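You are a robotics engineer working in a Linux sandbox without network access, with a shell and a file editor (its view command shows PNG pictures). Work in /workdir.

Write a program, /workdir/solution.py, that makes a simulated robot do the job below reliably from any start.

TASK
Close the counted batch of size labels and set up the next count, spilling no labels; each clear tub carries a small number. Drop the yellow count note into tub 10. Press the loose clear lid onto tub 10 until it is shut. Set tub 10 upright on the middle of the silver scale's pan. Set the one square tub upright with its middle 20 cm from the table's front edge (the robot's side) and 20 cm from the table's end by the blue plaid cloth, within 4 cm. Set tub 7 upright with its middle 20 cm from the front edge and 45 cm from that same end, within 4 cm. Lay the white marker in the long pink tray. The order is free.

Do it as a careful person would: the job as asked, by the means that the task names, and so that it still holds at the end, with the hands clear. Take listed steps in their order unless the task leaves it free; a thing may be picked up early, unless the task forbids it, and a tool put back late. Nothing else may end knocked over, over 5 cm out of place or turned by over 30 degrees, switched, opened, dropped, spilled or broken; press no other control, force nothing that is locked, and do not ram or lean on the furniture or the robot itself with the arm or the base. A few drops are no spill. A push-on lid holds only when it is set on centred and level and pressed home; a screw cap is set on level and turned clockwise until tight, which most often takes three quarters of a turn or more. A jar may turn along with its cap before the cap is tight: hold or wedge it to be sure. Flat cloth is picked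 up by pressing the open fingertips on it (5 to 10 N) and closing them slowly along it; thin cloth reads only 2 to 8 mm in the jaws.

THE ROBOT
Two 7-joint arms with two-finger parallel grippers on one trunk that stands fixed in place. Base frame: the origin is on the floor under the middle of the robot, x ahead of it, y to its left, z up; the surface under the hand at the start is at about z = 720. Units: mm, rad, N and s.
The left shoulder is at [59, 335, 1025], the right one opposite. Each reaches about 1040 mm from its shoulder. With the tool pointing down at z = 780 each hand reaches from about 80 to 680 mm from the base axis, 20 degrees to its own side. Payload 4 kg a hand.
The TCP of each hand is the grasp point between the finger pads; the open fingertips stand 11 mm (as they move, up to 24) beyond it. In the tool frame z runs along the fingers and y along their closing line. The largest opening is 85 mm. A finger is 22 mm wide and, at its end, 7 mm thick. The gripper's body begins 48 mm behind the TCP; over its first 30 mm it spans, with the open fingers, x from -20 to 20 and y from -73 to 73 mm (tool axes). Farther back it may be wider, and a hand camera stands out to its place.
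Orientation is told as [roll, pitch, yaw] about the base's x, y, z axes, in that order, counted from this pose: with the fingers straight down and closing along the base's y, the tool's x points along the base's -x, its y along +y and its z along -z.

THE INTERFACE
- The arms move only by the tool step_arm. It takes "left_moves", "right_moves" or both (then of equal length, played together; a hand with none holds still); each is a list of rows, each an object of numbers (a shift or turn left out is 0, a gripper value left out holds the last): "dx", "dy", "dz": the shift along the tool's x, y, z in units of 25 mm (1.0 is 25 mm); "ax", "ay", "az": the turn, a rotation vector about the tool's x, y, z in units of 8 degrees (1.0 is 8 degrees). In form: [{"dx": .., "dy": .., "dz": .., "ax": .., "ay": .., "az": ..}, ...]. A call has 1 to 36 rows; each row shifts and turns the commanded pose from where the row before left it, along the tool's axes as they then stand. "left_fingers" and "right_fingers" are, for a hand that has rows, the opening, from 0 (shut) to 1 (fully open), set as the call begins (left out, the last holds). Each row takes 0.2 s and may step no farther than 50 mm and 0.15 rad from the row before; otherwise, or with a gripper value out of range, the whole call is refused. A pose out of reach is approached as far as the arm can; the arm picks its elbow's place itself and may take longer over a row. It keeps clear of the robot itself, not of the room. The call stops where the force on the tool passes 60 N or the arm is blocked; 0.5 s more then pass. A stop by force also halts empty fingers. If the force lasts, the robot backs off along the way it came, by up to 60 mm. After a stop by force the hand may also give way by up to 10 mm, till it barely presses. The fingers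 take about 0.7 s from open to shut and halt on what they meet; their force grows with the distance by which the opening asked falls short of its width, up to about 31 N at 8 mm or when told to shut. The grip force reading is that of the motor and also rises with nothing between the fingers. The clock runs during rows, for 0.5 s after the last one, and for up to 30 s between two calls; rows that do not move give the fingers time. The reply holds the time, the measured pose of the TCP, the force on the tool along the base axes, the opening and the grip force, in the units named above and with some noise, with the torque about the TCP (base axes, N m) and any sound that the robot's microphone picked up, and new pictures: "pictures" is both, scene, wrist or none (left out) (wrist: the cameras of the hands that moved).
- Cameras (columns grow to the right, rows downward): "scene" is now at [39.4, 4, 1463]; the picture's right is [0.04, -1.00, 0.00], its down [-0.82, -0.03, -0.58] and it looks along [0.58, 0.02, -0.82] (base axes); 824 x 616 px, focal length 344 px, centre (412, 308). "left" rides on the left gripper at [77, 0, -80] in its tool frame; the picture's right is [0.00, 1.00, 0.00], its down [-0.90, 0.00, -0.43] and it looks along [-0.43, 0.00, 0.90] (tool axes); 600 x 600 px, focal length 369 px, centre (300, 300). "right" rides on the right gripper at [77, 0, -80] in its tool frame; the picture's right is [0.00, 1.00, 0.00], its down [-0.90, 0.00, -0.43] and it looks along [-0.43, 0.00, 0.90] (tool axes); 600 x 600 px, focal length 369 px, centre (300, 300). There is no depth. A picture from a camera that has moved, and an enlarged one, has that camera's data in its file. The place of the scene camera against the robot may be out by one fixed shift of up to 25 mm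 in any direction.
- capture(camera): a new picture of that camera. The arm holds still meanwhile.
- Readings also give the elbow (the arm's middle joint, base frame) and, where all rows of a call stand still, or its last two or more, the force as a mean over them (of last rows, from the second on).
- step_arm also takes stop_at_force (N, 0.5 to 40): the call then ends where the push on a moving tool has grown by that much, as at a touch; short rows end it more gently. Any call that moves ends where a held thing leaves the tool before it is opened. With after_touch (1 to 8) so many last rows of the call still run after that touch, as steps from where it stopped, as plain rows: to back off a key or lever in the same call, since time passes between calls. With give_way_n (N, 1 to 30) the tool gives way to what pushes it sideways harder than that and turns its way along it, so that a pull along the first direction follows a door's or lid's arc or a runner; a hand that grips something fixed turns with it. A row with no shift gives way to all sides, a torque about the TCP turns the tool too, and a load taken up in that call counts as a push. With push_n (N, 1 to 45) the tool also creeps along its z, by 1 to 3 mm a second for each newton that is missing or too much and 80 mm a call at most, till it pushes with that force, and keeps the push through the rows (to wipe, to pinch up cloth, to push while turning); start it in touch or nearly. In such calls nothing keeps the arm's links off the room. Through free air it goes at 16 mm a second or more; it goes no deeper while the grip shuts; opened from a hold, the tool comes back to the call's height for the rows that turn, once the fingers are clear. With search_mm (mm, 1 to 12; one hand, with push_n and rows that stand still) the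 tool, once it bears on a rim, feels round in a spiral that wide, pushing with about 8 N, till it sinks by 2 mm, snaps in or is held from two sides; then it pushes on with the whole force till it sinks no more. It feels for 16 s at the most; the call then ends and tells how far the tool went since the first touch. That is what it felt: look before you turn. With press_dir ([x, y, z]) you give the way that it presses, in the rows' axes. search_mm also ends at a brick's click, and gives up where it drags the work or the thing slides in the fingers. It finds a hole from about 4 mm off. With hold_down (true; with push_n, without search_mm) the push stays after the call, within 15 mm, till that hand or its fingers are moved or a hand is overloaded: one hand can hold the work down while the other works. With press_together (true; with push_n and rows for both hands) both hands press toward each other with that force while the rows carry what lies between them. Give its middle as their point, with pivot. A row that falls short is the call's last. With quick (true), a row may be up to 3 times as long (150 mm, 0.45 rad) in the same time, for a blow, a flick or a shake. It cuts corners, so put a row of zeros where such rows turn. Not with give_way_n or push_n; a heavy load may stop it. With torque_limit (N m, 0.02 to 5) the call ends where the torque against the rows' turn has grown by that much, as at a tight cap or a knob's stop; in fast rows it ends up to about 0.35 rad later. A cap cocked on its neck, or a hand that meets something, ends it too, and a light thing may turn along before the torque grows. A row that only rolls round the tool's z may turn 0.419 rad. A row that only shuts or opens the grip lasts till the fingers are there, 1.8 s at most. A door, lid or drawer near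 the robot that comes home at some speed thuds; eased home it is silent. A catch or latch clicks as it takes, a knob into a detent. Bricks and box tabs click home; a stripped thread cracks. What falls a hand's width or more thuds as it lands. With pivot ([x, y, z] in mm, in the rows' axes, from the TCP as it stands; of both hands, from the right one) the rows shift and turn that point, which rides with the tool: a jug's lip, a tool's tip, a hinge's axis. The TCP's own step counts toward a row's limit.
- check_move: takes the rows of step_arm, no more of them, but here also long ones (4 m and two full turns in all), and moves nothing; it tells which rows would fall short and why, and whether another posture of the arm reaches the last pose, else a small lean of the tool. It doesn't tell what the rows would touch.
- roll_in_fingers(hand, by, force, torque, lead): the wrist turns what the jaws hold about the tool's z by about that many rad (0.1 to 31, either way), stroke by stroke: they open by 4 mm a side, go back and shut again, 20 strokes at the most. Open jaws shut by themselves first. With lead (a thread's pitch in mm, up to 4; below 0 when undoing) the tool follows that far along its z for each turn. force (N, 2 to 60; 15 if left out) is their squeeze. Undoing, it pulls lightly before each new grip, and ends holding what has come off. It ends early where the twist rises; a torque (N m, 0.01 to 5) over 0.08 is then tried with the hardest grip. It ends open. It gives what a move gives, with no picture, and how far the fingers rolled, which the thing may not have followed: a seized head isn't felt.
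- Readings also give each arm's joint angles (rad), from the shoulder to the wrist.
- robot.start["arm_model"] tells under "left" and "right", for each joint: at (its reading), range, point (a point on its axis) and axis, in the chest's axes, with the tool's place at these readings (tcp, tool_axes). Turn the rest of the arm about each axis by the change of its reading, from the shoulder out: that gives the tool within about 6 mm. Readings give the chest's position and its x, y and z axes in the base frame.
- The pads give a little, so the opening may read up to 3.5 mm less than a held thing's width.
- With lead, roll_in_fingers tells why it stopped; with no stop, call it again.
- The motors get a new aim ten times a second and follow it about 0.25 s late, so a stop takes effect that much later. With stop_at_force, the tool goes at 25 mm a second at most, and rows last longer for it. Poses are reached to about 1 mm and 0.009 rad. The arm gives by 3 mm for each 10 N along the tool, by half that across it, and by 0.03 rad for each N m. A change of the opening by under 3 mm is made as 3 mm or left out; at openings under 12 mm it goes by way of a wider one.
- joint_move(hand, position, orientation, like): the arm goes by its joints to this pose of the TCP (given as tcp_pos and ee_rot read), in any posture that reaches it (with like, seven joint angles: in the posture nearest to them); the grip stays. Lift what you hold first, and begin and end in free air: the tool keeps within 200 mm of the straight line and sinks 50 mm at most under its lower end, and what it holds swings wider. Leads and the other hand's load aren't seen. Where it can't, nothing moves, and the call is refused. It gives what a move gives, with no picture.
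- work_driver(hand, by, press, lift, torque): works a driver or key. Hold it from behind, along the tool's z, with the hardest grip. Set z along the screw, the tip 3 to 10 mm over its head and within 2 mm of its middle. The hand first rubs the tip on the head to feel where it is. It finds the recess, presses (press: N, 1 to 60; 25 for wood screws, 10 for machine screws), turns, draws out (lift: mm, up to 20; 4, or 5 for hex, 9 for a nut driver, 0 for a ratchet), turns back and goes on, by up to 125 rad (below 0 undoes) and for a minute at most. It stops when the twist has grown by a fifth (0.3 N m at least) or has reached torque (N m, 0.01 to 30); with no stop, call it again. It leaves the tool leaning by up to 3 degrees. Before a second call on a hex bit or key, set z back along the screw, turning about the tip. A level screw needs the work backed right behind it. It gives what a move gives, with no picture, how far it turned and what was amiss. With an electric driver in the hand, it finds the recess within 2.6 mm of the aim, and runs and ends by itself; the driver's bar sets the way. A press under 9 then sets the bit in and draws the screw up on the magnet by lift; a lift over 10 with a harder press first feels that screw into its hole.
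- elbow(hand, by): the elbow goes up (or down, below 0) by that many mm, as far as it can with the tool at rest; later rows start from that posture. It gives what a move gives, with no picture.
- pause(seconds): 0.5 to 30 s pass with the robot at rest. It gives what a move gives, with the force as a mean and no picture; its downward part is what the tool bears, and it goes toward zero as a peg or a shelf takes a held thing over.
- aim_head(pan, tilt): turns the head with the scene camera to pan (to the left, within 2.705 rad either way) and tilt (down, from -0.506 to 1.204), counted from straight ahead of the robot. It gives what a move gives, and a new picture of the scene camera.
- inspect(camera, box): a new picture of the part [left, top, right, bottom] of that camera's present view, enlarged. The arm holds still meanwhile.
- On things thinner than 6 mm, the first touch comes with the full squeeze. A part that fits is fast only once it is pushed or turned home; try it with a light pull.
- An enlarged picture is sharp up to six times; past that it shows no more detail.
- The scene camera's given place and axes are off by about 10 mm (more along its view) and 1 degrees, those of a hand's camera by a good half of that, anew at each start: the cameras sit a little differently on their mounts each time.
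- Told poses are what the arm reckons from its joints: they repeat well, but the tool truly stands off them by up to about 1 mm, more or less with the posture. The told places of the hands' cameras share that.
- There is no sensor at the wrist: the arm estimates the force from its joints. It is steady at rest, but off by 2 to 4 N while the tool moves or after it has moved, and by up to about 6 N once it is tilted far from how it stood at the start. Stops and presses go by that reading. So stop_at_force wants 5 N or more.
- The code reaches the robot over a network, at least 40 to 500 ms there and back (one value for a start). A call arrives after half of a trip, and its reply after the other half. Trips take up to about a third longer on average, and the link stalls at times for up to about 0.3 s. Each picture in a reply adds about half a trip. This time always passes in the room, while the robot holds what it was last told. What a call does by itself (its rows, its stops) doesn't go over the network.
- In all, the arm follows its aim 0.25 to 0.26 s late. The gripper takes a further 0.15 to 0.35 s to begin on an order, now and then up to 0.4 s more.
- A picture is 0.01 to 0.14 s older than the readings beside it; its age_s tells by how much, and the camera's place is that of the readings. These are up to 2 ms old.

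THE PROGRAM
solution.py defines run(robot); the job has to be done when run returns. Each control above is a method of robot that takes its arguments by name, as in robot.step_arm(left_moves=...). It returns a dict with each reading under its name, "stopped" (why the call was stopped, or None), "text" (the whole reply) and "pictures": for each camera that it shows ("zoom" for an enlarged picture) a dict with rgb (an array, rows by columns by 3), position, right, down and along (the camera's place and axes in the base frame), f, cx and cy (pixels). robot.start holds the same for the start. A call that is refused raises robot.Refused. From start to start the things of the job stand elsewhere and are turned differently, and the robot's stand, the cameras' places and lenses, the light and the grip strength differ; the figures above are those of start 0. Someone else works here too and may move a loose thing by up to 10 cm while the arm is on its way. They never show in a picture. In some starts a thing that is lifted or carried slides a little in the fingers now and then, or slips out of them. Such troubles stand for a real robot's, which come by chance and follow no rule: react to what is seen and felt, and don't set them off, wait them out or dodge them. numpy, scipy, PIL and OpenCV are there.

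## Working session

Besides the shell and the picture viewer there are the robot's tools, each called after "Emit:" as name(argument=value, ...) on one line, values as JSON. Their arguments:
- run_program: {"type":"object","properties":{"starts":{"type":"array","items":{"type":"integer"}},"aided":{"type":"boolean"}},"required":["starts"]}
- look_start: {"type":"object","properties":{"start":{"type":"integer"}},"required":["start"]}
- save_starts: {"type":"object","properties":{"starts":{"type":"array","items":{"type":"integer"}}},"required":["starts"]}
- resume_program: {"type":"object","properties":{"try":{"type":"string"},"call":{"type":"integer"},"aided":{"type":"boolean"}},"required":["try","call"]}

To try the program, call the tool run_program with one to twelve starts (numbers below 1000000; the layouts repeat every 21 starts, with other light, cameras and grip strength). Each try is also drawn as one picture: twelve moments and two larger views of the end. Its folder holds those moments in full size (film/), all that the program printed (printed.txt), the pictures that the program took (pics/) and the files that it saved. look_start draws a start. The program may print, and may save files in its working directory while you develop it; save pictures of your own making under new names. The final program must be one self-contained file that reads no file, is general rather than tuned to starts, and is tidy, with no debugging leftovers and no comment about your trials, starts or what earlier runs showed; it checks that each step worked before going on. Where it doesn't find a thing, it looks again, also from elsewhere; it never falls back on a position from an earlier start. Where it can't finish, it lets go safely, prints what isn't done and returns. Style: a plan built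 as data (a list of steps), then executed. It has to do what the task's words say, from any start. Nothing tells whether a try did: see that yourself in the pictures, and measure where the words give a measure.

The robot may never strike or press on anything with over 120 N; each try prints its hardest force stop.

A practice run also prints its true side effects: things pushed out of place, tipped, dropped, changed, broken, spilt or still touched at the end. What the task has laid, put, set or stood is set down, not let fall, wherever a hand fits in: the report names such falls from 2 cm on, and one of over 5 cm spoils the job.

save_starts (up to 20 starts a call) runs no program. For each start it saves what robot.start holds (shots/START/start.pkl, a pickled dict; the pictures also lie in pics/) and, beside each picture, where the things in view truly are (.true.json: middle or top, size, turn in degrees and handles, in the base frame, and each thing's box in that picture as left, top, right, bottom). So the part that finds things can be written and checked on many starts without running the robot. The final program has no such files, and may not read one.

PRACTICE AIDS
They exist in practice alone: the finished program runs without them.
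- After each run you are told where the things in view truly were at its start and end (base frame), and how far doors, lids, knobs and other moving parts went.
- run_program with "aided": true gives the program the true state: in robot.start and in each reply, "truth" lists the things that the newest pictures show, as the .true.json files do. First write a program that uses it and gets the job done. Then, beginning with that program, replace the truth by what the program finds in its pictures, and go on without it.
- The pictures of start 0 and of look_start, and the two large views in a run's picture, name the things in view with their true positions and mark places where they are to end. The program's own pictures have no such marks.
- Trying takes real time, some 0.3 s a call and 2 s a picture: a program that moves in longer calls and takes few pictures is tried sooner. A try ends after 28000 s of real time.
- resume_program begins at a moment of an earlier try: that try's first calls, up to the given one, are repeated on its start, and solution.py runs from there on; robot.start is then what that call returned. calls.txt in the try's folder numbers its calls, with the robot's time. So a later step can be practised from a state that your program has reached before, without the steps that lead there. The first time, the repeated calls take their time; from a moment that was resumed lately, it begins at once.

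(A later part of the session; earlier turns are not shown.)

```bash
cd /workdir; cat dev/p2_vision.py
```

```text
# ---------------------------------------------------------------- pictures

def pale(r, g, b):
    return np.log(np.minimum(np.minimum(r, g), b) + 15)


def bright(r, g, b):
    return np.log((r + g + b) / 3 + 10)


def yellow(r, g, b):
    return 2.0 * (np.minimum(r, g) - b) / (np.maximum(r, g) + 15)


def pink(r, g, b):
    return np.clip(5 * np.minimum(b - g, r - b) / (r + 25), 0, 0.7)


def green(r, g, b):
    return (g - r) / (g + r + 20)


def grey(r, g, b):
    return (np.minimum(np.minimum(r, g), b) + 3) / (np.maximum(np.maximum(r, g), b) + 3)


def wooden(r, g, b):
    return np.maximum(r - g, 12) / 60


def gripper_parts(opening):
    """Corner points, in the tool frame, of convex parts that enclose the fingers."""
    half = opening / 2
    tip = math.sqrt(57.5 ** 2 - (half - 5.5) ** 2) - 33
    finger = [(11, half, tip), (11, half + 8, tip), (11, half, tip - 38), (11, half + 17, tip - 38)]
    links = [(18, half, tip - 38), (18, half + 28, tip - 38), (20, 0, -55), (20, 70, -55)]
    return [np.array([(sx * x, sy * y, z) for x, y, z in part for sx in (-1, 1)])
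            for part in (finger, links) for sy in (-1, 1)]


class View:
    """A picture with its camera's place, corrected by the mount, and the fingers left out."""

    def __init__(self, picture, mount=None, tool=None, opening=OPEN):
        self.rgb = picture["rgb"].astype(np.float32)
        self.focal = picture["f"]
        self.centre = np.array([picture["cx"], picture["cy"]]) - 0.5
        axes = np.array([picture["right"], picture["down"], picture["along"]], float).T
        self.camera = Pose(np.array(picture["position"], float), axes)
        if mount is not None:
            self.camera = self.camera @ mount
        self.hidden = np.zeros(self.rgb.shape[:2], np.uint8)
        for part in gripper_parts(opening) if tool is not None else ():
            hull = cv2.convexHull(self.pixels(tool.apply(part)).astype(np.int32))
            cv2.fillConvexPoly(self.hidden, hull, 1)
        self.hidden = cv2.dilate(self.hidden, np.ones((9, 9), np.uint8))
        self.cues = {}

    def pixels(self, points):
        local = self.camera.inverse().apply(points)
        return self.centre + self.focal * local[..., :2] / np.maximum(local[..., 2:], 1.0)

    def rays(self, pixels):
        """Unit directions in the camera's frame."""
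        rays = np.c_[(pixels - self.centre) / self.focal, np.ones(len(pixels))]
        return rays / np.linalg.norm(rays, axis=1, keepdims=True)

    def sample(self, cue, points):
        """The cue at a table of points; NaN where they are not in sight."""
        if cue not in self.cues:
            self.cues[cue] = np.where(self.hidden, np.nan, cue(*cv2.split(self.rgb)))
        pixels = np.clip(self.pixels(points), -9, 9999).astype(np.float32)
        return cv2.remap(self.cues[cue].astype(np.float32), pixels, None, cv2.INTER_LINEAR,
                         borderValue=float("nan"))

    def differs_from(self, other):
        """Whether more than a speck has changed against another picture from the same place."""
        change = cv2.blur(bright(*cv2.split(self.rgb)) - bright(*cv2.split(other.rgb)), (3, 3))
        return np.sum(abs(change - np.median(change)) > 0.45) > 450

    def grain(self, points):
        """Millimetres to a pixel at these points."""
        return np.linalg.norm(points - self.camera.p, axis=-1) / self.focal


def grid(xs, ys, z=0.0):
    return np.stack(np.broadcast_arrays(xs[:, None], ys[None, :], z), axis=-1)


def patch(views, cue, pose, xs, ys):
    """The median of a cue over a patch of a thing; NaN if it is not in sight."""
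    points = pose.apply(grid(np.linspace(*xs, 9), np.linspace(*ys, 7)))
    values = np.concatenate([view.sample(cue, points).ravel() for view in views])
    values = values[np.isfinite(values)]
    return float(np.median(values)) if len(values) > 10 else math.nan


def landmarks(view):
    """Small marks in the table's wood: their rough places, the rays to them, and their looks."""
    cell = 0.8
    table = grid(*(WORK_MIDDLE[k] + np.arange(-WORK_REACH[k], WORK_REACH[k], 10) for k in (0, 1)),
                 TABLE_Z)
    shown = table[(np.nan_to_num(view.sample(wooden, table)) > 0.4) & (view.grain(table) < 1.5)]
    marks = ()
    if len(shown) > 50:
        points = grid(*(np.arange(shown[:, k].min(), shown[:, k].max() + 10, cell) for k in (0, 1)),
                      TABLE_Z)
        wood = cv2.blur(np.nan_to_num(view.sample(wooden, points)), (5, 5)) > 0.4
        wood = cv2.erode(wood.astype(np.uint8), np.ones((15, 15), np.uint8))
        plan = np.nan_to_num(view.sample(bright, points), nan=4.5)
        plan = np.clip(128 + 300 * (plan - cv2.GaussianBlur(plan, (0, 0), 10)), 0, 255)
        sift = cv2.SIFT_create(3000, 3, 0.01, 12, 1.6, True)
        marks, looks = sift.detectAndCompute(plan.astype(np.uint8), wood)
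    if not marks:
        return np.zeros((0, 3)), np.zeros((0, 3)), np.zeros((0, 128), np.float32)
    places = points[0, 0] + cell * np.array([(mark.pt[1], mark.pt[0], 0) for mark in marks])
    return places, view.rays(view.pixels(places)), looks


def shared_marks(marks_a, marks_b):
    """The rays, from each of two views, to the marks that both show."""
    (places_a, rays_a, looks_a), (places_b, rays_b, looks_b) = marks_a, marks_b
    near = (cdist(places_a, places_b) < 70).astype(np.uint8)
    rivals = cv2.BFMatcher().knnMatch(looks_a, looks_b, k=2, mask=near) if near.any() else []
    best = [two[0] for two in rivals if len(two) == 2 and two[0].distance < 0.8 * two[1].distance]
    return rays_a[[pair.queryIdx for pair in best]], rays_b[[pair.trainIdx for pair in best]]


def crossing(camera_a, rays_a, camera_b, rays_b):
    """For pairs of rays: how far they pass each other, how high, and the sine of their angle."""
    a, b = rays_a @ camera_a.R.T, rays_b @ camera_b.R.T
    across, base = np.cross(a, b), camera_b.p - camera_a.p
    sine = np.linalg.norm(across, axis=1) + 1e-9
    along = np.sum(np.cross(base, b) * across, axis=1) / sine ** 2
    return across @ base / sine, camera_a.p[2] + along * a[:, 2] - TABLE_Z, sine


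def find_mounts(views, owners):
    """How each hand camera (owner 0 or 1) sits against its told place, from shared marks."""
    marks = [landmarks(view) for view in views]
    pairs = []
    for a, b in combinations(range(len(views)), 2):
        rays_a, rays_b = shared_marks(marks[a], marks[b])
        miss, height, sine = crossing(views[a].camera, rays_a, views[b].camera, rays_b)
        likely = (abs(miss) < 35) & (abs(height - 20) * sine < 45) & (sine > 0.08)
        pairs.append((a, rays_a[likely], b, rays_b[likely]))

    def mounts(x):
        return [Pose(own[:3], cv2.Rodrigues(np.radians(own[3:]))[0]) for own in x.reshape(2, 6)]

    def errors(x):
        both = mounts(x)
        cameras = [view.camera @ both[owner] for view, owner in zip(views, owners)]
        met = [crossing(cameras[a], rays_a, cameras[b], rays_b) for a, rays_a, b, rays_b in pairs]
        return np.concatenate([miss for miss, _, _ in met] + [h * s for _, h, s in met])

    x, limit = np.zeros(12), np.array([30.0, 30.0, 35.0, 3.0, 3.0, 3.0] * 2)
    for scale in (6, 2, 0.7):
        x = least_squares(errors, x, loss="cauchy", f_scale=scale, bounds=(-limit, limit),
                          x_scale=limit).x
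    agree = np.all(abs(errors(x).reshape(2, -1)) < 1.2, axis=0)
    seen_by = np.array([(owners[a], owners[b]) for a, rays, b, _ in pairs for _ in rays])
    if min(np.sum(np.any(seen_by[agree] == owner, axis=1)) for owner in range(2)) < 40:
        raise Trouble("the hand cameras' pictures do not agree with each other")
    return mounts(x)


# ---------------------------------------------------------------- finding outlines

@dataclass(frozen=True)
class Shape:
    """A thing as its outline from above: a rounded rectangle, long along its own x."""
    name: str
    length: float
    width: float
    corner: float
    height: float           # of the outline over what the thing stands on
    cue: object             # what is higher inside the outline than outside
    band: float = 0.0       # the width of the rim, if only that shows
    number: str = ""
    sure: float = 0.68      # the share of the outline that has to show
    in_sight: float = 0.75  # the share of it that a close look has in sight, glare aside
    blur: float = 0.7       # how far off the outline its edge may show, besides a pixel
    beyond: tuple = (0.0, 2.0)      # how far the body stands past the outline's ends, and over it

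    def outline(self):
        """Points along the outline and their outward normals."""
        points, normals = [], []
        for side in range(4):
            out, along = heading(90 * side), heading(90 * side + 90)
            size = np.array([self.length, self.width])[[side % 2, 1 - side % 2]]
            deep, wide = size / 2 - self.corner
            count = max(2, min(20, round(wide / 2.5)))
            for part in (np.arange(count) + 0.5) / count * 2 - 1:
                points.append((deep + self.corner) * out + part * wide * along)
                normals.append(out)
            for angle in (22.5, 45, 67.5) if self.corner > 10 else ():
                normals.append(heading(90 * side + angle))
                points.append(deep * out + wide * along + self.corner * normals[-1])
        return np.array(points), np.array(normals)

    def distance(self, pose, points):
        """How far points lie outside the thing's body."""
        local = pose.inverse().apply(points)
        core = np.array([self.length / 2 + self.beyond[0], self.width / 2]) - self.corner
        beside = np.linalg.norm(np.maximum(abs(local[..., :2]) - core, 0), axis=-1) - self.corner
        return np.maximum(beside, local[..., 2] - self.beyond[1])

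    def underside(self):
        body = replace(self, length=self.length + 2 * self.beyond[0])
        return body.outline()[0] - self.height * Z


def contrast(shape, sample):
    """How strongly the outline shows, from 0 to 1; sample(mm) gives the cue that far outside it."""
    inside = sample(-(shape.band / 2 or 3.5))
    step = inside - sample(3.0)
    if shape.band:
        step = np.minimum(step, inside - sample(-shape.band - 2.0) + 0.1)
    return np.tanh(np.maximum(step, -0.05) / 0.4)


def search(shape, views, middle, reach, yaws=(-90, 90), count=4):
    """The likeliest level places of the outline within reach (x, y) of the middle."""
    cell, bins = 2.0, 24
    points, normals = shape.outline()
    radius = np.linalg.norm(points, axis=1).max()
    border = int(radius / cell) + 2
    inner = (np.broadcast_to(reach, 2) / cell).astype(int)
    places = grid(*(middle[k] + cell * np.arange(-inner[k] - border, inner[k] + border + 1)
                    for k in range(2)), middle[2])
    shows = np.zeros((bins,) + places.shape[:2], np.float32)
    weights = np.zeros_like(shows)
    for view in views:
        plan = view.sample(shape.cue, places)
        weight = (view.grain(places) ** -3).astype(np.float32)
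        for k in range(bins):
            out = heading(k * 360 / bins) / cell
            value = contrast(shape, lambda mm: cv2.warpAffine(
                plan, np.array([[1, 0, -mm * out[1]], [0, 1, -mm * out[0]]]), plan.shape[::-1]))
            shows[k] += weight * np.nan_to_num(value)
            weights[k] += weight * np.isfinite(value)
    shows = np.where(weights > 0, shows / (weights + 1e-9), np.float32(0.15))
    best = np.full(2 * inner + 1, -1.0, np.float32)
    best_yaw = np.zeros_like(best)
    for yaw in np.arange(*yaws, min(8.0, math.degrees(4.0 / radius))):
        total = np.zeros_like(best)
        corners = np.rint(points @ turn(Z, yaw).T / cell).astype(int) + border
        for (i, j, _), normal in zip(corners, normals):
            k = round((bearing(normal) + yaw) * bins / 360) % bins
            total += shows[k, i:i + best.shape[0], j:j + best.shape[1]]
        best_yaw[total > best] = yaw
        best = np.maximum(best, total)
    found = []
    for _ in range(count):
        i, j = np.unravel_index(best.argmax(), best.shape)
        if best[i, j] > 0:
            found.append(level(places[i + border, j + border], best_yaw[i, j]))
        best[max(i - 12, 0):i + 13, max(j - 12, 0):j + 13] = 0
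    return found


FLAT, LOOSE = [0, 1, 5], [0, 1, 2, 3, 4, 5]     # the shifts and turns that a fit may change


def edge_offsets(shape, view, pose, slack):
    """For each point of the outline: how far outside it the edge shows, and how clearly."""
    points, normals = shape.outline()
    span = max(1, round(view.grain(pose.p) / 0.2))
    offsets = 0.2 * np.arange(-round(slack / 0.2) - 2 * span, round(slack / 0.2) + 2 * span + 1)
    across = points[:, None] + offsets[:, None] * normals[:, None]
    along = np.cross(Z, normals)[:, None]
    profile = np.mean([view.sample(shape.cue, pose.apply(across + mm * along))
                       for mm in (-1.5, 0, 1.5)], axis=0)
    out_of_sight = np.isnan(profile).any(axis=1)
    profile = cv2.blur(np.nan_to_num(profile), (span | 1, 1))
    profile[out_of_sight] = np.nan
    steps = (profile[:, :-2 * span] - profile[:, 2 * span:])[:, span:-span]
    offsets = offsets[2 * span:-2 * span]
    picks = np.nan_to_num(steps * (1 - 0.3 * (offsets / slack) ** 2)).argmax(axis=1)
    return offsets[picks], steps[np.arange(len(picks)), picks]


def fit(shape, views, pose, free=FLAT, slacks=(4.0, 2.5, 1.6, 1.6)):
    """The pose drawn onto the edges in the pictures."""
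    points, normals = shape.outline()
    for slack in slacks:
        rows, offsets, weights = [], [], []
        for view in views:
            offset, step = edge_offsets(shape, view, pose, slack)
            ray = points - pose.inverse().apply(view.camera.p)
            sense = normals - np.outer(np.sum(normals * ray, axis=1) / ray[:, 2], Z)
            rows.append(np.c_[sense, np.cross(points, sense) / 100][:, free])
            offsets.append(offset)
            weights.append(np.clip(np.nan_to_num(step) / 0.25, 0, 1) / view.grain(pose.p) ** 2)
        rows, offsets, weights = (np.concatenate(part) for part in (rows, offsets, weights))
        change, trust = np.zeros(6), weights
        for _ in range(8):
            normal = (rows.T * trust) @ rows + 0.05 * np.eye(len(free))
            change[free] = np.linalg.solve(normal, (rows.T * trust) @ offsets)
            trust = weights / (1 + ((rows @ change[free] - offsets) / (0.3 * slack)) ** 2) ** 2
        pose = pose @ Pose(change[:3], cv2.Rodrigues(change[3:] / 100)[0])
    return pose


def support(shape, views, pose):
    """The share of the outline in sight that has its edge in place, and the share in sight.

    An edge that is lost in glare counts as out of sight."""
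    points, normals = shape.outline()
    hits, weights = [], []
    for view in views:
        offset, step = edge_offsets(shape, view, pose, shape.blur + 2.3)
        grain = view.grain(pose.p)
        hits.append((abs(offset) < shape.blur + grain) & (np.nan_to_num(step) > 0.07))
        glare = view.sample(pale, pose.apply([points + 3 * normals]))[0] > pale(235, 235, 235)
        weights.append((np.isfinite(step) & (hits[-1] | ~glare)) / grain ** 3)
    hits, weights = np.array(hits), np.array(weights)
    seen = weights.sum(axis=0) > 0
    if not seen.any():
        return 0.0, 0.0
    shares = (hits * weights).sum(axis=0)[seen] / weights.sum(axis=0)[seen]
    return float(shares.mean()), float(seen.mean())


NOTE = Shape("the note", 46, 45.5, 0, 1, yellow, sure=0.55, blur=1.2)
LID = Shape("the lid", 161.5, 109.7, 22, 4, pale, band=10)
TUB_10 = Shape("tub 10", 158.6, 106.8, 20.5, 56.5, pale, band=4.5, number="10")
TUB_7 = Shape("tub 7", 158.4, 105.3, 20.5, 42.4, pale, band=4.5, number="7")
SQUARE_TUB = Shape("the square tub", 158.7, 158.7, 20.5, 71.2, pale, band=4.5, sure=0.64, blur=1.3)
SHUT_TUB = replace(LID, name="tub 10 with its lid", height=58, sure=0.5, in_sight=0.5)
SCALE = Shape("the scale", 219.5, 169, 20, 17.5, grey, sure=0.6, blur=2.0)
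TRAY = Shape("the tray", 420, 43, 7, 7.5, pink, beyond=(0, 3.5))
MARKER = Shape("the marker", 107, 14.4, 0, 7, pale, beyond=(30, 7))
LID_ON_TUB = 59.0           # the height of the loose lid's outline over the table
MARKER_IN_TRAY = 11.0
NOTE_YELLOW = 0.9
HALF_TURN = level((0, 0, 0), 180)


class TableCorner(Shape):
    """The front edge and one end of the table; x runs back along the end, width along the front."""

    def outline(self):
        front = [(0, part * self.width, 0) for part in np.linspace(0.04, 1, 40)]
        end = [(part * self.length, 0, 0) for part in np.linspace(0.04, 1, 40)]
        return np.array(front + end), np.array([-X] * 40 + [-np.sign(self.width) * Y] * 40)


def cloth_side(views):
    """+1 if the blue cloth lies to the robot's left, -1 if to its right."""
    votes = 0
    for view in views:
        r, g, b = cv2.split(cv2.blur(view.rgb, (9, 9)))
        rows, columns = np.nonzero((b > 1.3 * r + 3) & (b > g) & (view.hidden == 0))
        rays = view.rays(np.c_[columns, rows]) @ view.camera.R.T
        votes += np.sign(view.camera.p[1] + 400 * rays[:, 1]).sum()
    return 1 if votes >= 0 else -1


def has_wide_rim(views, pose):
    """Whether an even band runs inside the outline, as on the lid and not on an open tub."""
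    points, normals = LID.outline()
    across = pose.apply(points[:, None] - np.linspace(2, 9.5, 11)[:, None] * normals[:, None])
    spread = np.concatenate([np.ptp(view.sample(pale, across), axis=1) for view in views])
    return np.sum(spread < 0.28) > np.sum(spread >= 0.28)


def has_whole_rim(shape, views, pose):
    """Whether the rim is pale all the way round, not pieced together from other things' rims."""
    points, normals = shape.outline()
    across = pose.apply(points[:, None] - np.array([0.5, 2, 3.5])[:, None] * normals[:, None])
    balance = 0.0
    for view in views:
        rim = view.sample(pale, across).max(axis=1)
        rim = rim[np.isfinite(rim)]
        if len(rim):
            balance += np.sum((rim > np.percentile(rim, 75) - 0.35) - 0.9) / view.grain(pose.p) ** 3
    return balance > 0


def vetted(shape, views, pose):
    """The pose with its x toward the thing's telling end; None if its marks are not there."""
    ends = [pose, pose @ HALF_TURN]
    if shape is SCALE:
        display = [patch(views, green, end, (72, 100), (-25, 25)) for end in ends]
        return ends[int(display[1] > display[0])] if np.isfinite(display).all() else None
    if shape is MARKER:
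        caps = np.array([patch(views, bright, end, (57, 70), (-3, 3)) for end in ends])
        darker = np.nan_to_num(patch(views, pale, pose, (-25, 25), (-3, 3)) - caps)
        return ends[darker.argmax()] if darker.max() > 0.9 else None
    if shape is NOTE:
        return pose if patch(views, yellow, pose, (-15, 15), (-15, 15)) > NOTE_YELLOW else None
    if shape in (LID, SHUT_TUB):
        return pose if has_wide_rim(views, pose) else None
    if shape in (SQUARE_TUB, TUB_7):
        return pose if has_whole_rim(shape, views, pose) else None
    return pose


def sticker(shape, end):
    """The sticker's frame on the tub's end wall: x to the right and y down, seen from outside."""
    wall = turn(Y, 12) @ np.array([Y, -Z, -X]).T
    return end @ Pose(np.array([shape.length / 2 - 8, 0, -20]), wall)


def read_number(view, frame):
    """The number from 1 to 10 that shows on a sticker, or None."""
    cell = 0.4
    points = grid(np.arange(-18, 18, cell), np.arange(-16, 16, cell)).transpose(1, 0, 2)
    picture = view.sample(bright, frame.apply(points))
    picture = cv2.GaussianBlur(np.exp(np.nan_to_num(picture)), (0, 0), 0.7)
    scores = {}
    for number in map(str, range(1, 11)):
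        ink = np.zeros((120, 200), np.uint8)
        cv2.putText(ink, number, (20, 100), cv2.FONT_HERSHEY_SIMPLEX, 3.5, 255, 15)
        left, top, width, height = cv2.boundingRect(ink)
        ink = ink[top:top + height, left:left + width]
        scores[number] = -1.0
        for tall, narrow in product((7, 8, 9, 10, 11), (0.6, 0.75, 0.9)):
            size = round(tall * narrow * width / height / cell), round(tall / cell)
            paper = 255 - np.pad(cv2.resize(ink, size, interpolation=cv2.INTER_AREA), 4)
            paper = cv2.GaussianBlur(paper.astype(np.float32), (0, 0), 1.0)
            match = cv2.matchTemplate(picture, paper, cv2.TM_CCOEFF_NORMED)
            scores[number] = max(scores[number], float(match.max()))
    best = max(scores, key=scores.get)
    return best if scores[best] > 0.65 else None
```

```bash
cd /workdir; cat dev/p3_hand.py dev/p4_world.py
```

```text
# ---------------------------------------------------------------- a hand

CAMERA = np.array([77.0, 0.0, -80.0])
SIGHT = turn(Y, -15) @ Z    # a line of sight of the hand camera that passes clear of the fingers


@cache
def hand_points(opening):
    """Points that fill out the fingers, the gripper's body and the camera, in the tool frame."""
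    body = np.array(list(product((-38, 38), (-55, 55), (-80, -150))))
    camera = CAMERA + np.array(list(product((-25, 25), (-48, 48), (-30, 16))))
    points = [a + part * (b - a) for corners in gripper_parts(opening) + [body, camera]
              for a, b in combinations(corners, 2) for part in (0, 0.5, 1)]
    return np.unique(np.round(points), axis=0)


def spaced(route, mm, degrees):
    """The poses of a route, filled in to no more than this far apart."""
    poses = [route[0]]
    for a, b in zip(route, route[1:]):
        count = max(1, math.ceil(max(np.divide(a.gap(b), (mm, degrees)))))
        poses += [a.toward(b, (k + 1) / count) for k in range(count)]
    return poses


class Hand:
    def __init__(self, link, side):
        self.link, self.side = link, side
        self.sign = 1 if side == "left" else -1
        self.arm = Kinematics(link.robot.start, side)
        self.shoulder = np.array([59.0, 335.0 * self.sign, 1025.0])
        self.rest = Pose(np.array([400.0, 520.0 * self.sign, 1040.0]), down(90 * self.sign))
        self.mount = None
        self.taken_at = None        # where the hand closed on what it holds

    @property
    def pose(self):
        readings = self.link.readings
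        axes = Rotation.from_euler("xyz", readings[f"{self.side}_ee_rot"]).as_matrix()
        return Pose(np.array(readings[f"{self.side}_tcp_pos"], float), axes @ FINGERS_DOWN)

    @property
    def opening(self):
        return min(max(self.link.readings[f"{self.side}_grip_width"], 0.0), OPEN)

    def step(self, rows, opening=None, **options):
        options[f"{self.side}_moves"] = rows
        if opening is not None:
            options[f"{self.side}_fingers"] = opening / OPEN
        reply = self.link("step_arm", **options)
        if "left the tool" in (reply["stopped"] or ""):
            self.taken_at = None
            raise Trouble(f"what the {self.side} hand held has left its fingers")
        return reply

    def follow(self, route, stride, **options):
        """Moves in straight lines, stride mm to a row; tells why it stopped, or None."""
        poses = spaced([self.pose, *route], stride, min(7.0, max(2.0, stride / 4)))
        steps = [a.inverse() @ b for a, b in zip(poses, poses[1:])]
        rows = [dict(zip(("dx", "dy", "dz", "ax", "ay", "az"),
                         np.r_[step.p / 25, np.degrees(rotvec(step.R)) / 8].tolist()))
                for step in steps]
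        for first in range(0, len(rows), 36):
            stopped = self.step(rows[first:first + 36], **options)["stopped"]
            if stopped:
                return stopped
        return None

    def move(self, *route, stride=35, **options):
        stopped = self.follow(route, stride, **options)
        if stopped:
            raise Trouble(f"the {self.side} hand met something: {stopped}")
        if self.pose.gap(route[-1])[0] > 8:
            raise Trouble(f"the {self.side} hand did not get where it was sent")

    def settle(self, goal):
        for _ in range(3):
            if max(np.divide(self.pose.gap(goal), (0.6, 0.4))) > 1:
                self.move(goal, stride=10)

    def lower(self, goal, early):
        """Goes slowly down to the goal or to a touch, and gives how far above the goal it ended.

        A touch that comes more than early mm too soon is felt for once more."""
        for _ in range(2):
            self.follow([goal], 2.5, stop_at_force=5)
            short = self.pose.p[2] - goal.p[2]
            if short < early:
                break
        return short

    def feel(self, expected):
        """Brings the fingertips onto the surface that they should meet at about this pose."""
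        self.move(expected.shifted(6 * Z), stride=10, stop_at_force=8)
        if not 1.5 < self.lower(expected.shifted(-6 * Z), early=10) < 10:
            raise Trouble(f"the {self.side} hand did not feel the surface where it should be")

    def grip(self, opening):
        self.step([{}], opening)
        self.step([{}])
        return self.opening

    def rise(self):
        """Draws the hand back along its fingers, and up to the height for travel."""
        here = self.pose
        if here.p[2] < TRAVEL_Z - 5:
            out = here.backed(min(60.0, TRAVEL_Z - here.p[2]))
            routes = [[out, Pose(at_height(out.p, TRAVEL_Z) - inward * heading(bearing(
                out.p - self.shoulder)), out.R)] for inward in (0, 40, 80)]
            self.follow(max(routes, key=lambda route: min(self.arm.margin(route), 0.1)), 35)

    def travel(self, goal, opening=OPEN):
        """Takes the hand over everything to a pose in free air; what it holds, it keeps."""
        mm, degrees = self.pose.gap(goal)
        low = min(self.pose.p[2], goal.p[2]) < TABLE_Z + 125
        if mm > (30 if low else 150) or degrees > 25 or self.arm.margin([self.pose, goal]) < 0.1:
            self.rise()
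            self.swing(Pose(at_height(goal.p, max(goal.p[2], TRAVEL_Z)), goal.R))
        if self.taken_at is None and abs(self.opening - opening) > 3:
            self.step([{}], opening)
        if max(np.divide(self.pose.gap(goal), (3, 2))) > 1:
            self.move(goal)

    def swing(self, goal):
        posture = self.arm.posture(goal)
        angles = Rotation.from_matrix(goal.R @ FINGERS_DOWN).as_euler("xyz")
        like = {} if posture is None else {"like": posture.tolist()}
        reply = self.link("joint_move", hand=self.side, position=goal.p.tolist(),
                          orientation=angles.tolist(), **like)
        if reply["stopped"]:
            raise Trouble(f"the {self.side} arm was stopped: {reply['stopped']}")

    def reaches(self, route, margin=0.15):
        """Whether the arm can come down to the route's first pose and follow it."""
        first = route[0]
        above = Pose(at_height(first.p, max(first.p[2], TRAVEL_Z)), first.R)
        return self.arm.margin([above, *route]) > margin

    def vantage(self, point, distance, yaw=None, ray=-Z, slants=(0, 12, 24, 36)):
        """A pose within reach in which the camera sees the point, if may be along the ray."""
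        yaw = self.pose.facing if yaw is None else yaw
        outward = heading(bearing(point - self.shoulder))
        options = []
        for slant, roll in product(slants, range(0, 360, 20)):
            sight = turn(np.cross(outward, Z), slant) @ ray
            upright = down(roll)
            axes = Rotation.align_vectors([sight], [upright @ SIGHT])[0].as_matrix() @ upright
            pose = Pose(point - distance * sight - axes @ CAMERA, axes)
            cost = slant / 8 + pose.tilt / 12 + abs(wrap(pose.facing - yaw)) / 80
            options.append((cost, pose))
        for _, pose in sorted(options, key=lambda option: option[0]):
            if pose.p[2] > TABLE_Z + 125 and self.reaches([pose], 0.25):
                return pose
        raise Trouble(f"the {self.side} hand cannot get a view of that place")

    def capture(self):
        picture = self.link("capture", camera=self.side)["pictures"][self.side]
        return picture, self.pose, self.opening

    def look(self):
        picture, tool, opening = self.capture()
        return View(picture, self.mount, tool, opening)

    def wait_for_rest(self):
        """Waits a minute at most for the picture to stay the same; gives it, and whether it did."""
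        earlier, same = self.look(), 0
        for _ in range(15):
            self.link("pause", seconds=4)
            view = self.look()
            earlier, same = (view, 0) if view.differs_from(earlier) else (earlier, same + 1)
            if same == 4:
                break
        return [view], same == 4

    def magnify(self, point, half=45):
        """An enlarged view of the place around a point."""
        readings = View(self.link.readings["pictures"][self.side], self.mount)
        column, row = np.clip(readings.pixels(point), half, 600 - half).astype(int).tolist()
        box = [column - half, row - half, column + half, row + half]
        return View(self.link("inspect", camera=self.side, box=box)["pictures"]["zoom"], self.mount)

    def put_back(self):
        """Brings what is held down again where it was taken."""
        if self.taken_at is not None:
            origin, self.taken_at = self.taken_at, None
            over = Pose(at_height(origin.p, max(self.pose.p[2], origin.p[2] + 15)), origin.R)
            self.follow([over], 15, stop_at_force=8)
            self.lower(Pose(at_height(self.pose.p, origin.p[2]), self.pose.R), early=4)


# ---------------------------------------------------------------- keeping track of the things

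THINGS = (NOTE, LID, TUB_10, TUB_7, SQUARE_TUB, SCALE, TRAY, MARKER)
# Looks at the table for each hand: ahead, to its own side, the camera's distance, the hand's yaw.
SURVEY = ((430, 330, 400, 100), (520, 170, 270, 40), (480, 40, 380, 100),
          (620, -50, 270, 140), (740, 90, 360, 180), (720, 340, 380, 170))
CLOSE = 230.0
STRAYS = 320.0              # a tub once seen close is not sought farther than this from there


def match(shape, views, guess, in_sight, loose=False):
    """The outline fitted near the guess, and how well the pictures bear it out.

    in_sight is the part of it that ought to be seen; a loose one may also lean or lie higher."""
    pose = fit(shape, views, guess)
    share, seen = support(shape, views, pose)
    if loose and shape.band and share < 0.8:
        free = fit(shape, views, pose, LOOSE, (5.0, 4.0, 3.0, 2.0, 1.6, 1.6))
        free_share, free_seen = support(shape, views, free)
        rise = abs(free.p[2] - guess.p[2])
        if free_share > max(share + 0.15, 0.85) and rise < 25:
            flat = level(at_height(free.p, guess.p[2]), free.yaw)
            pose, share, seen = flat if free.tilt < 5 and rise < 7 else free, free_share, free_seen
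    pose = vetted(shape, views, pose)
    return pose, 0.0 if pose is None else share * min(1.0, seen / in_sight)


def match_around(shape, views, known, in_sight):
    """The best match for a level thing that may have slid or turned a little."""
    guesses = search(shape, views, known.p, 70, (known.yaw - 44, known.yaw + 44), count=2)
    return max((match(shape, views, guess, in_sight) for guess in (known, *guesses)),
               key=lambda found: found[1])


class World:
    """Both hands, and where the things were last seen."""

    def __init__(self, robot):
        self.link = Link(robot)
        self.hands = [Hand(self.link, "left"), Hand(self.link, "right")]
        self.where = {}
        self.known_at = {}          # where each thing was last seen close, or set down
        self.carried = None         # the thing in the working hand, and the tool in its frame
        self.note_dropped = False
        self.corner = None          # the table's corner by the cloth, and its pose
        self.table = None
        self.side = 1
        self.working = None
        self.last_view = None
        self.acts = 0
        self.troubles = (Trouble, robot.Refused)

    def use(self, hand):
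        """Makes room for this hand."""
        if self.working not in (None, hand):
            self.working.travel(self.working.rest)
        self.working = hand
        return hand

    def park(self):
        self.use(None)

    def is_parked(self):
        return self.working is None

    def hand_for(self, point):
        """The hand at work if the point is not far over on the other side, else the nearer one."""
        if self.working is not None and point[1] * self.working.sign > -80:
            return self.working
        return self.hands[int(point[1] < 0)]

    def survey(self):
        """Views of the whole work place; the first ones also calibrate the hand cameras."""
        shots = []
        for hand, (ahead, aside, distance, yaw) in product(self.hands, SURVEY):
            point = np.array([ahead, aside * hand.sign, TABLE_Z])
            self.use(hand).travel(hand.vantage(point, distance, yaw * hand.sign))
            shots.append((hand, *hand.capture()))
        if self.hands[0].mount is None:
            self.hands[0].mount, self.hands[1].mount = find_mounts(
                [View(shot[1]) for shot in shots], [self.hands.index(shot[0]) for shot in shots])
        return [View(picture, hand.mount, tool, opening) for hand, picture, tool, opening in shots]

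    def take_stock(self):
        for hand in self.hands:
            hand.rise()
            hand.swing(hand.rest)
        views = self.survey()
        self.side = cloth_side(views)
        self.corner = TableCorner("the table", 280, -450 * self.side, 0, 0, wooden)
        front_quarter = np.array([330, 480 * self.side, TABLE_Z])
        guesses = search(self.corner, views, front_quarter, 200, (-20, 20))
        self.table, share = match(self.corner, views, guesses[0], 0.6) if guesses else (None, 0.0)
        if share < 0.4:
            raise Trouble("the table's corner is not to be seen")
        for shape in THINGS:
            for lead in self.candidates(shape, views)[:1]:
                self.where[shape] = lead

    def has_stock(self):
        return bool(self.where)

    def candidates(self, shape, views):
        """The places on the table where the thing may be, the clearer and nearer ones first."""
        guesses = search(shape, views, WORK_MIDDLE + shape.height * Z, WORK_REACH, count=8)
        matches = [match(shape, views, guess, in_sight=1.0) for guess in guesses
                   if min(self.from_edges(guess.p)) > -20]
        matches = [(pose, share) for pose, share in matches if share > 0.35]
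        matches.sort(key=lambda found: max(norm(found[0].p[:2]), 850) / 1500 - found[1])
        return [pose for pose, _ in matches[:5]]

    def leads(self, shape):
        if shape in self.where:
            yield self.where[shape]
        for lead in self.candidates(shape, self.survey()):
            known = shape.band and shape in self.known_at
            if not known or norm(lead.p - self.where[shape].p) < STRAYS:
                yield lead

    def look_at(self, shape, pose, hand=None, aslant=False):
        """A close view, from above or aslant; the tray is to lie across the picture."""
        hand = self.use(hand or self.hand_for(pose.p))
        yaw = hand.pose.facing + 120 * aslant
        if shape is TRAY:
            yaw += wrap(pose.yaw + 90 - yaw, 180)
        distance = max(CLOSE, 0.8 * shape.length) + 40 * aslant
        hand.travel(hand.vantage(pose.p, distance, yaw, turn(X, -20 * aslant * hand.sign) @ -Z))
        self.last_view = hand.look()
        return self.last_view

    def heights(self, shape):
        """The heights at which the outline may be: on the table, or where the thing may stand."""
        others = {LID: [LID_ON_TUB], SHUT_TUB: [SCALE.height + SHUT_TUB.height],
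                  MARKER: [MARKER_IN_TRAY]}
        return [TABLE_Z + height for height in [shape.height] + others.get(shape, [])]

    def is_borne(self, shape, pose):
        """Whether the height goes with the place: the shut tub stands high only on the scale."""
        if shape is not SHUT_TUB or SCALE not in self.where:
            return True
        over_scale = SCALE.distance(self.where[SCALE], at_height(pose.p, TABLE_Z)) < 0
        return over_scale == (pose.p[2] > TABLE_Z + shape.height + 8)

    def examine(self, shape, lead, hand, aslant):
        """The thing's pose from a close look near the lead, or None."""
        for _ in range(3):
            views = [self.look_at(shape, lead, hand, aslant)]
            pose, share = match(shape, views, lead, shape.in_sight)
            if share < 0.88:
                guesses = [guess for z in self.heights(shape)
                           for guess in search(shape, views, at_height(lead.p, z), 125, count=2)]
                others = [match(shape, views, guess, shape.in_sight, loose=True)
                          for guess in guesses if self.is_borne(shape, guess)]
                pose, share = max([(pose, share), *others], key=lambda found: found[1])
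            if share < 0.5 or norm(pose.p - lead.p) < 30:
                return pose if share > shape.sure else None
            lead = pose
        return None

    def locate(self, shape, hand=None):
        """Where the thing is now; if need be it is sought from other sides and all over."""
        unread = []
        for lead in self.leads(shape):
            pose = self.examine(shape, lead, hand, False) or self.examine(shape, lead, hand, True)
            number = pose and self.number_on(shape, pose)
            if number == shape.number:
                return self.note_place(shape, pose)
            if pose and not number:
                unread.append(pose)
        if not unread:
            raise Blocked(f"{shape.name} is not to be seen")
        print(f"No number can be read on what looks like {shape.name}.")
        return self.note_place(shape, unread[0])

    def note_place(self, shape, pose):
        if shape is SCALE and shape in self.known_at and pose.gap(self.where[shape])[1] > 90:
            pose = pose @ HALF_TURN     # its display may be covered by now
        self.where[shape] = pose
        self.known_at[shape] = pose.p
        return pose

    def number_on(self, shape, pose):
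        """The number on a tub's stickers, unless it was read in this place; None if illegible."""
        unmoved = shape in self.known_at and norm(self.known_at[shape] - pose.p) < 40
        if unmoved or not shape.number:
            return shape.number
        hand, numbers = self.working, []
        frames = [sticker(shape, end) for end in (pose, pose @ HALF_TURN)]
        frames.sort(key=lambda frame: norm(frame.p - hand.shoulder))
        for aside, frame in product((0, 35, -35), frames):
            ray = (heading(bearing(frame.R[:, 2]) + aside) - 1.1 * Z) / math.hypot(1, 1.1)
            try:
                vantage = hand.vantage(frame.p, 290, ray=ray, slants=(0, 12))
            except Trouble:
                continue
            hand.travel(vantage)
            hand.look()
            numbers += filter(None, [read_number(hand.magnify(frame.p), frame)])
            if shape.number in numbers or len(numbers) > 1:
                break
        return numbers[-1] if numbers else None

    def is_still_there(self, shape, hand):
        """A last look from where the hand is; what is still in its place is noted more exactly."""
        known = self.where[shape]
        pose, share = match(shape, [hand.look()], known, in_sight=0.45, loose=True)
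        if (share < shape.sure - 0.1 or norm((pose.p - known.p)[:2]) > 4
                or abs(wrap(pose.yaw - known.yaw)) > 4):
            return False
        self.where[shape] = pose
        return True

    def confirm(self, shape, hand):
        if not self.is_still_there(shape, hand):
            raise Trouble(f"{shape.name} is no longer where it was")
        return self.where[shape]

    def let_go(self):
        """After a trouble: puts back what is still held, notes where it was left, gets clear."""
        hand, carried, self.carried = self.working, self.carried, None
        if hand is None:
            return
        hand.put_back()
        if carried is not None:
            shape, hold = carried
            left = hand.pose @ hold.inverse()
            self.where[shape] = level(at_height(left.p, TABLE_Z + shape.height), left.yaw)
        if hand.opening < 20:
            hand.grip(hand.opening + 12)
        hand.rise()

    def room(self, points, apart_from=()):
        """How far these points stay from the known things."""
        return min((float(shape.distance(pose, points).min()) for shape, pose in self.where.items()
                    if shape not in (NOTE, *apart_from)), default=math.inf)

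    def under(self, shape, pose):
        """The other things that this one touches in that pose."""
        underside = pose.apply(shape.underside())
        return [other for other, place in self.where.items()
                if other is not shape and other.distance(place, underside).min() < 2]

    def hand_room(self, route, opening, apart_from=()):
        swept = [pose.apply(hand_points(opening)) for pose in spaced(route, 25, 10)]
        return self.room(np.array(swept), apart_from)

    def on_table(self, from_front, from_end, height=0.0):
        return self.table.apply([from_front, -from_end * self.side, height])

    def from_edges(self, point):
        """How far a point lies from the table's front edge, and from its end by the cloth."""
        return self.table.inverse().apply(point)[:2] * (1, -self.side)
```

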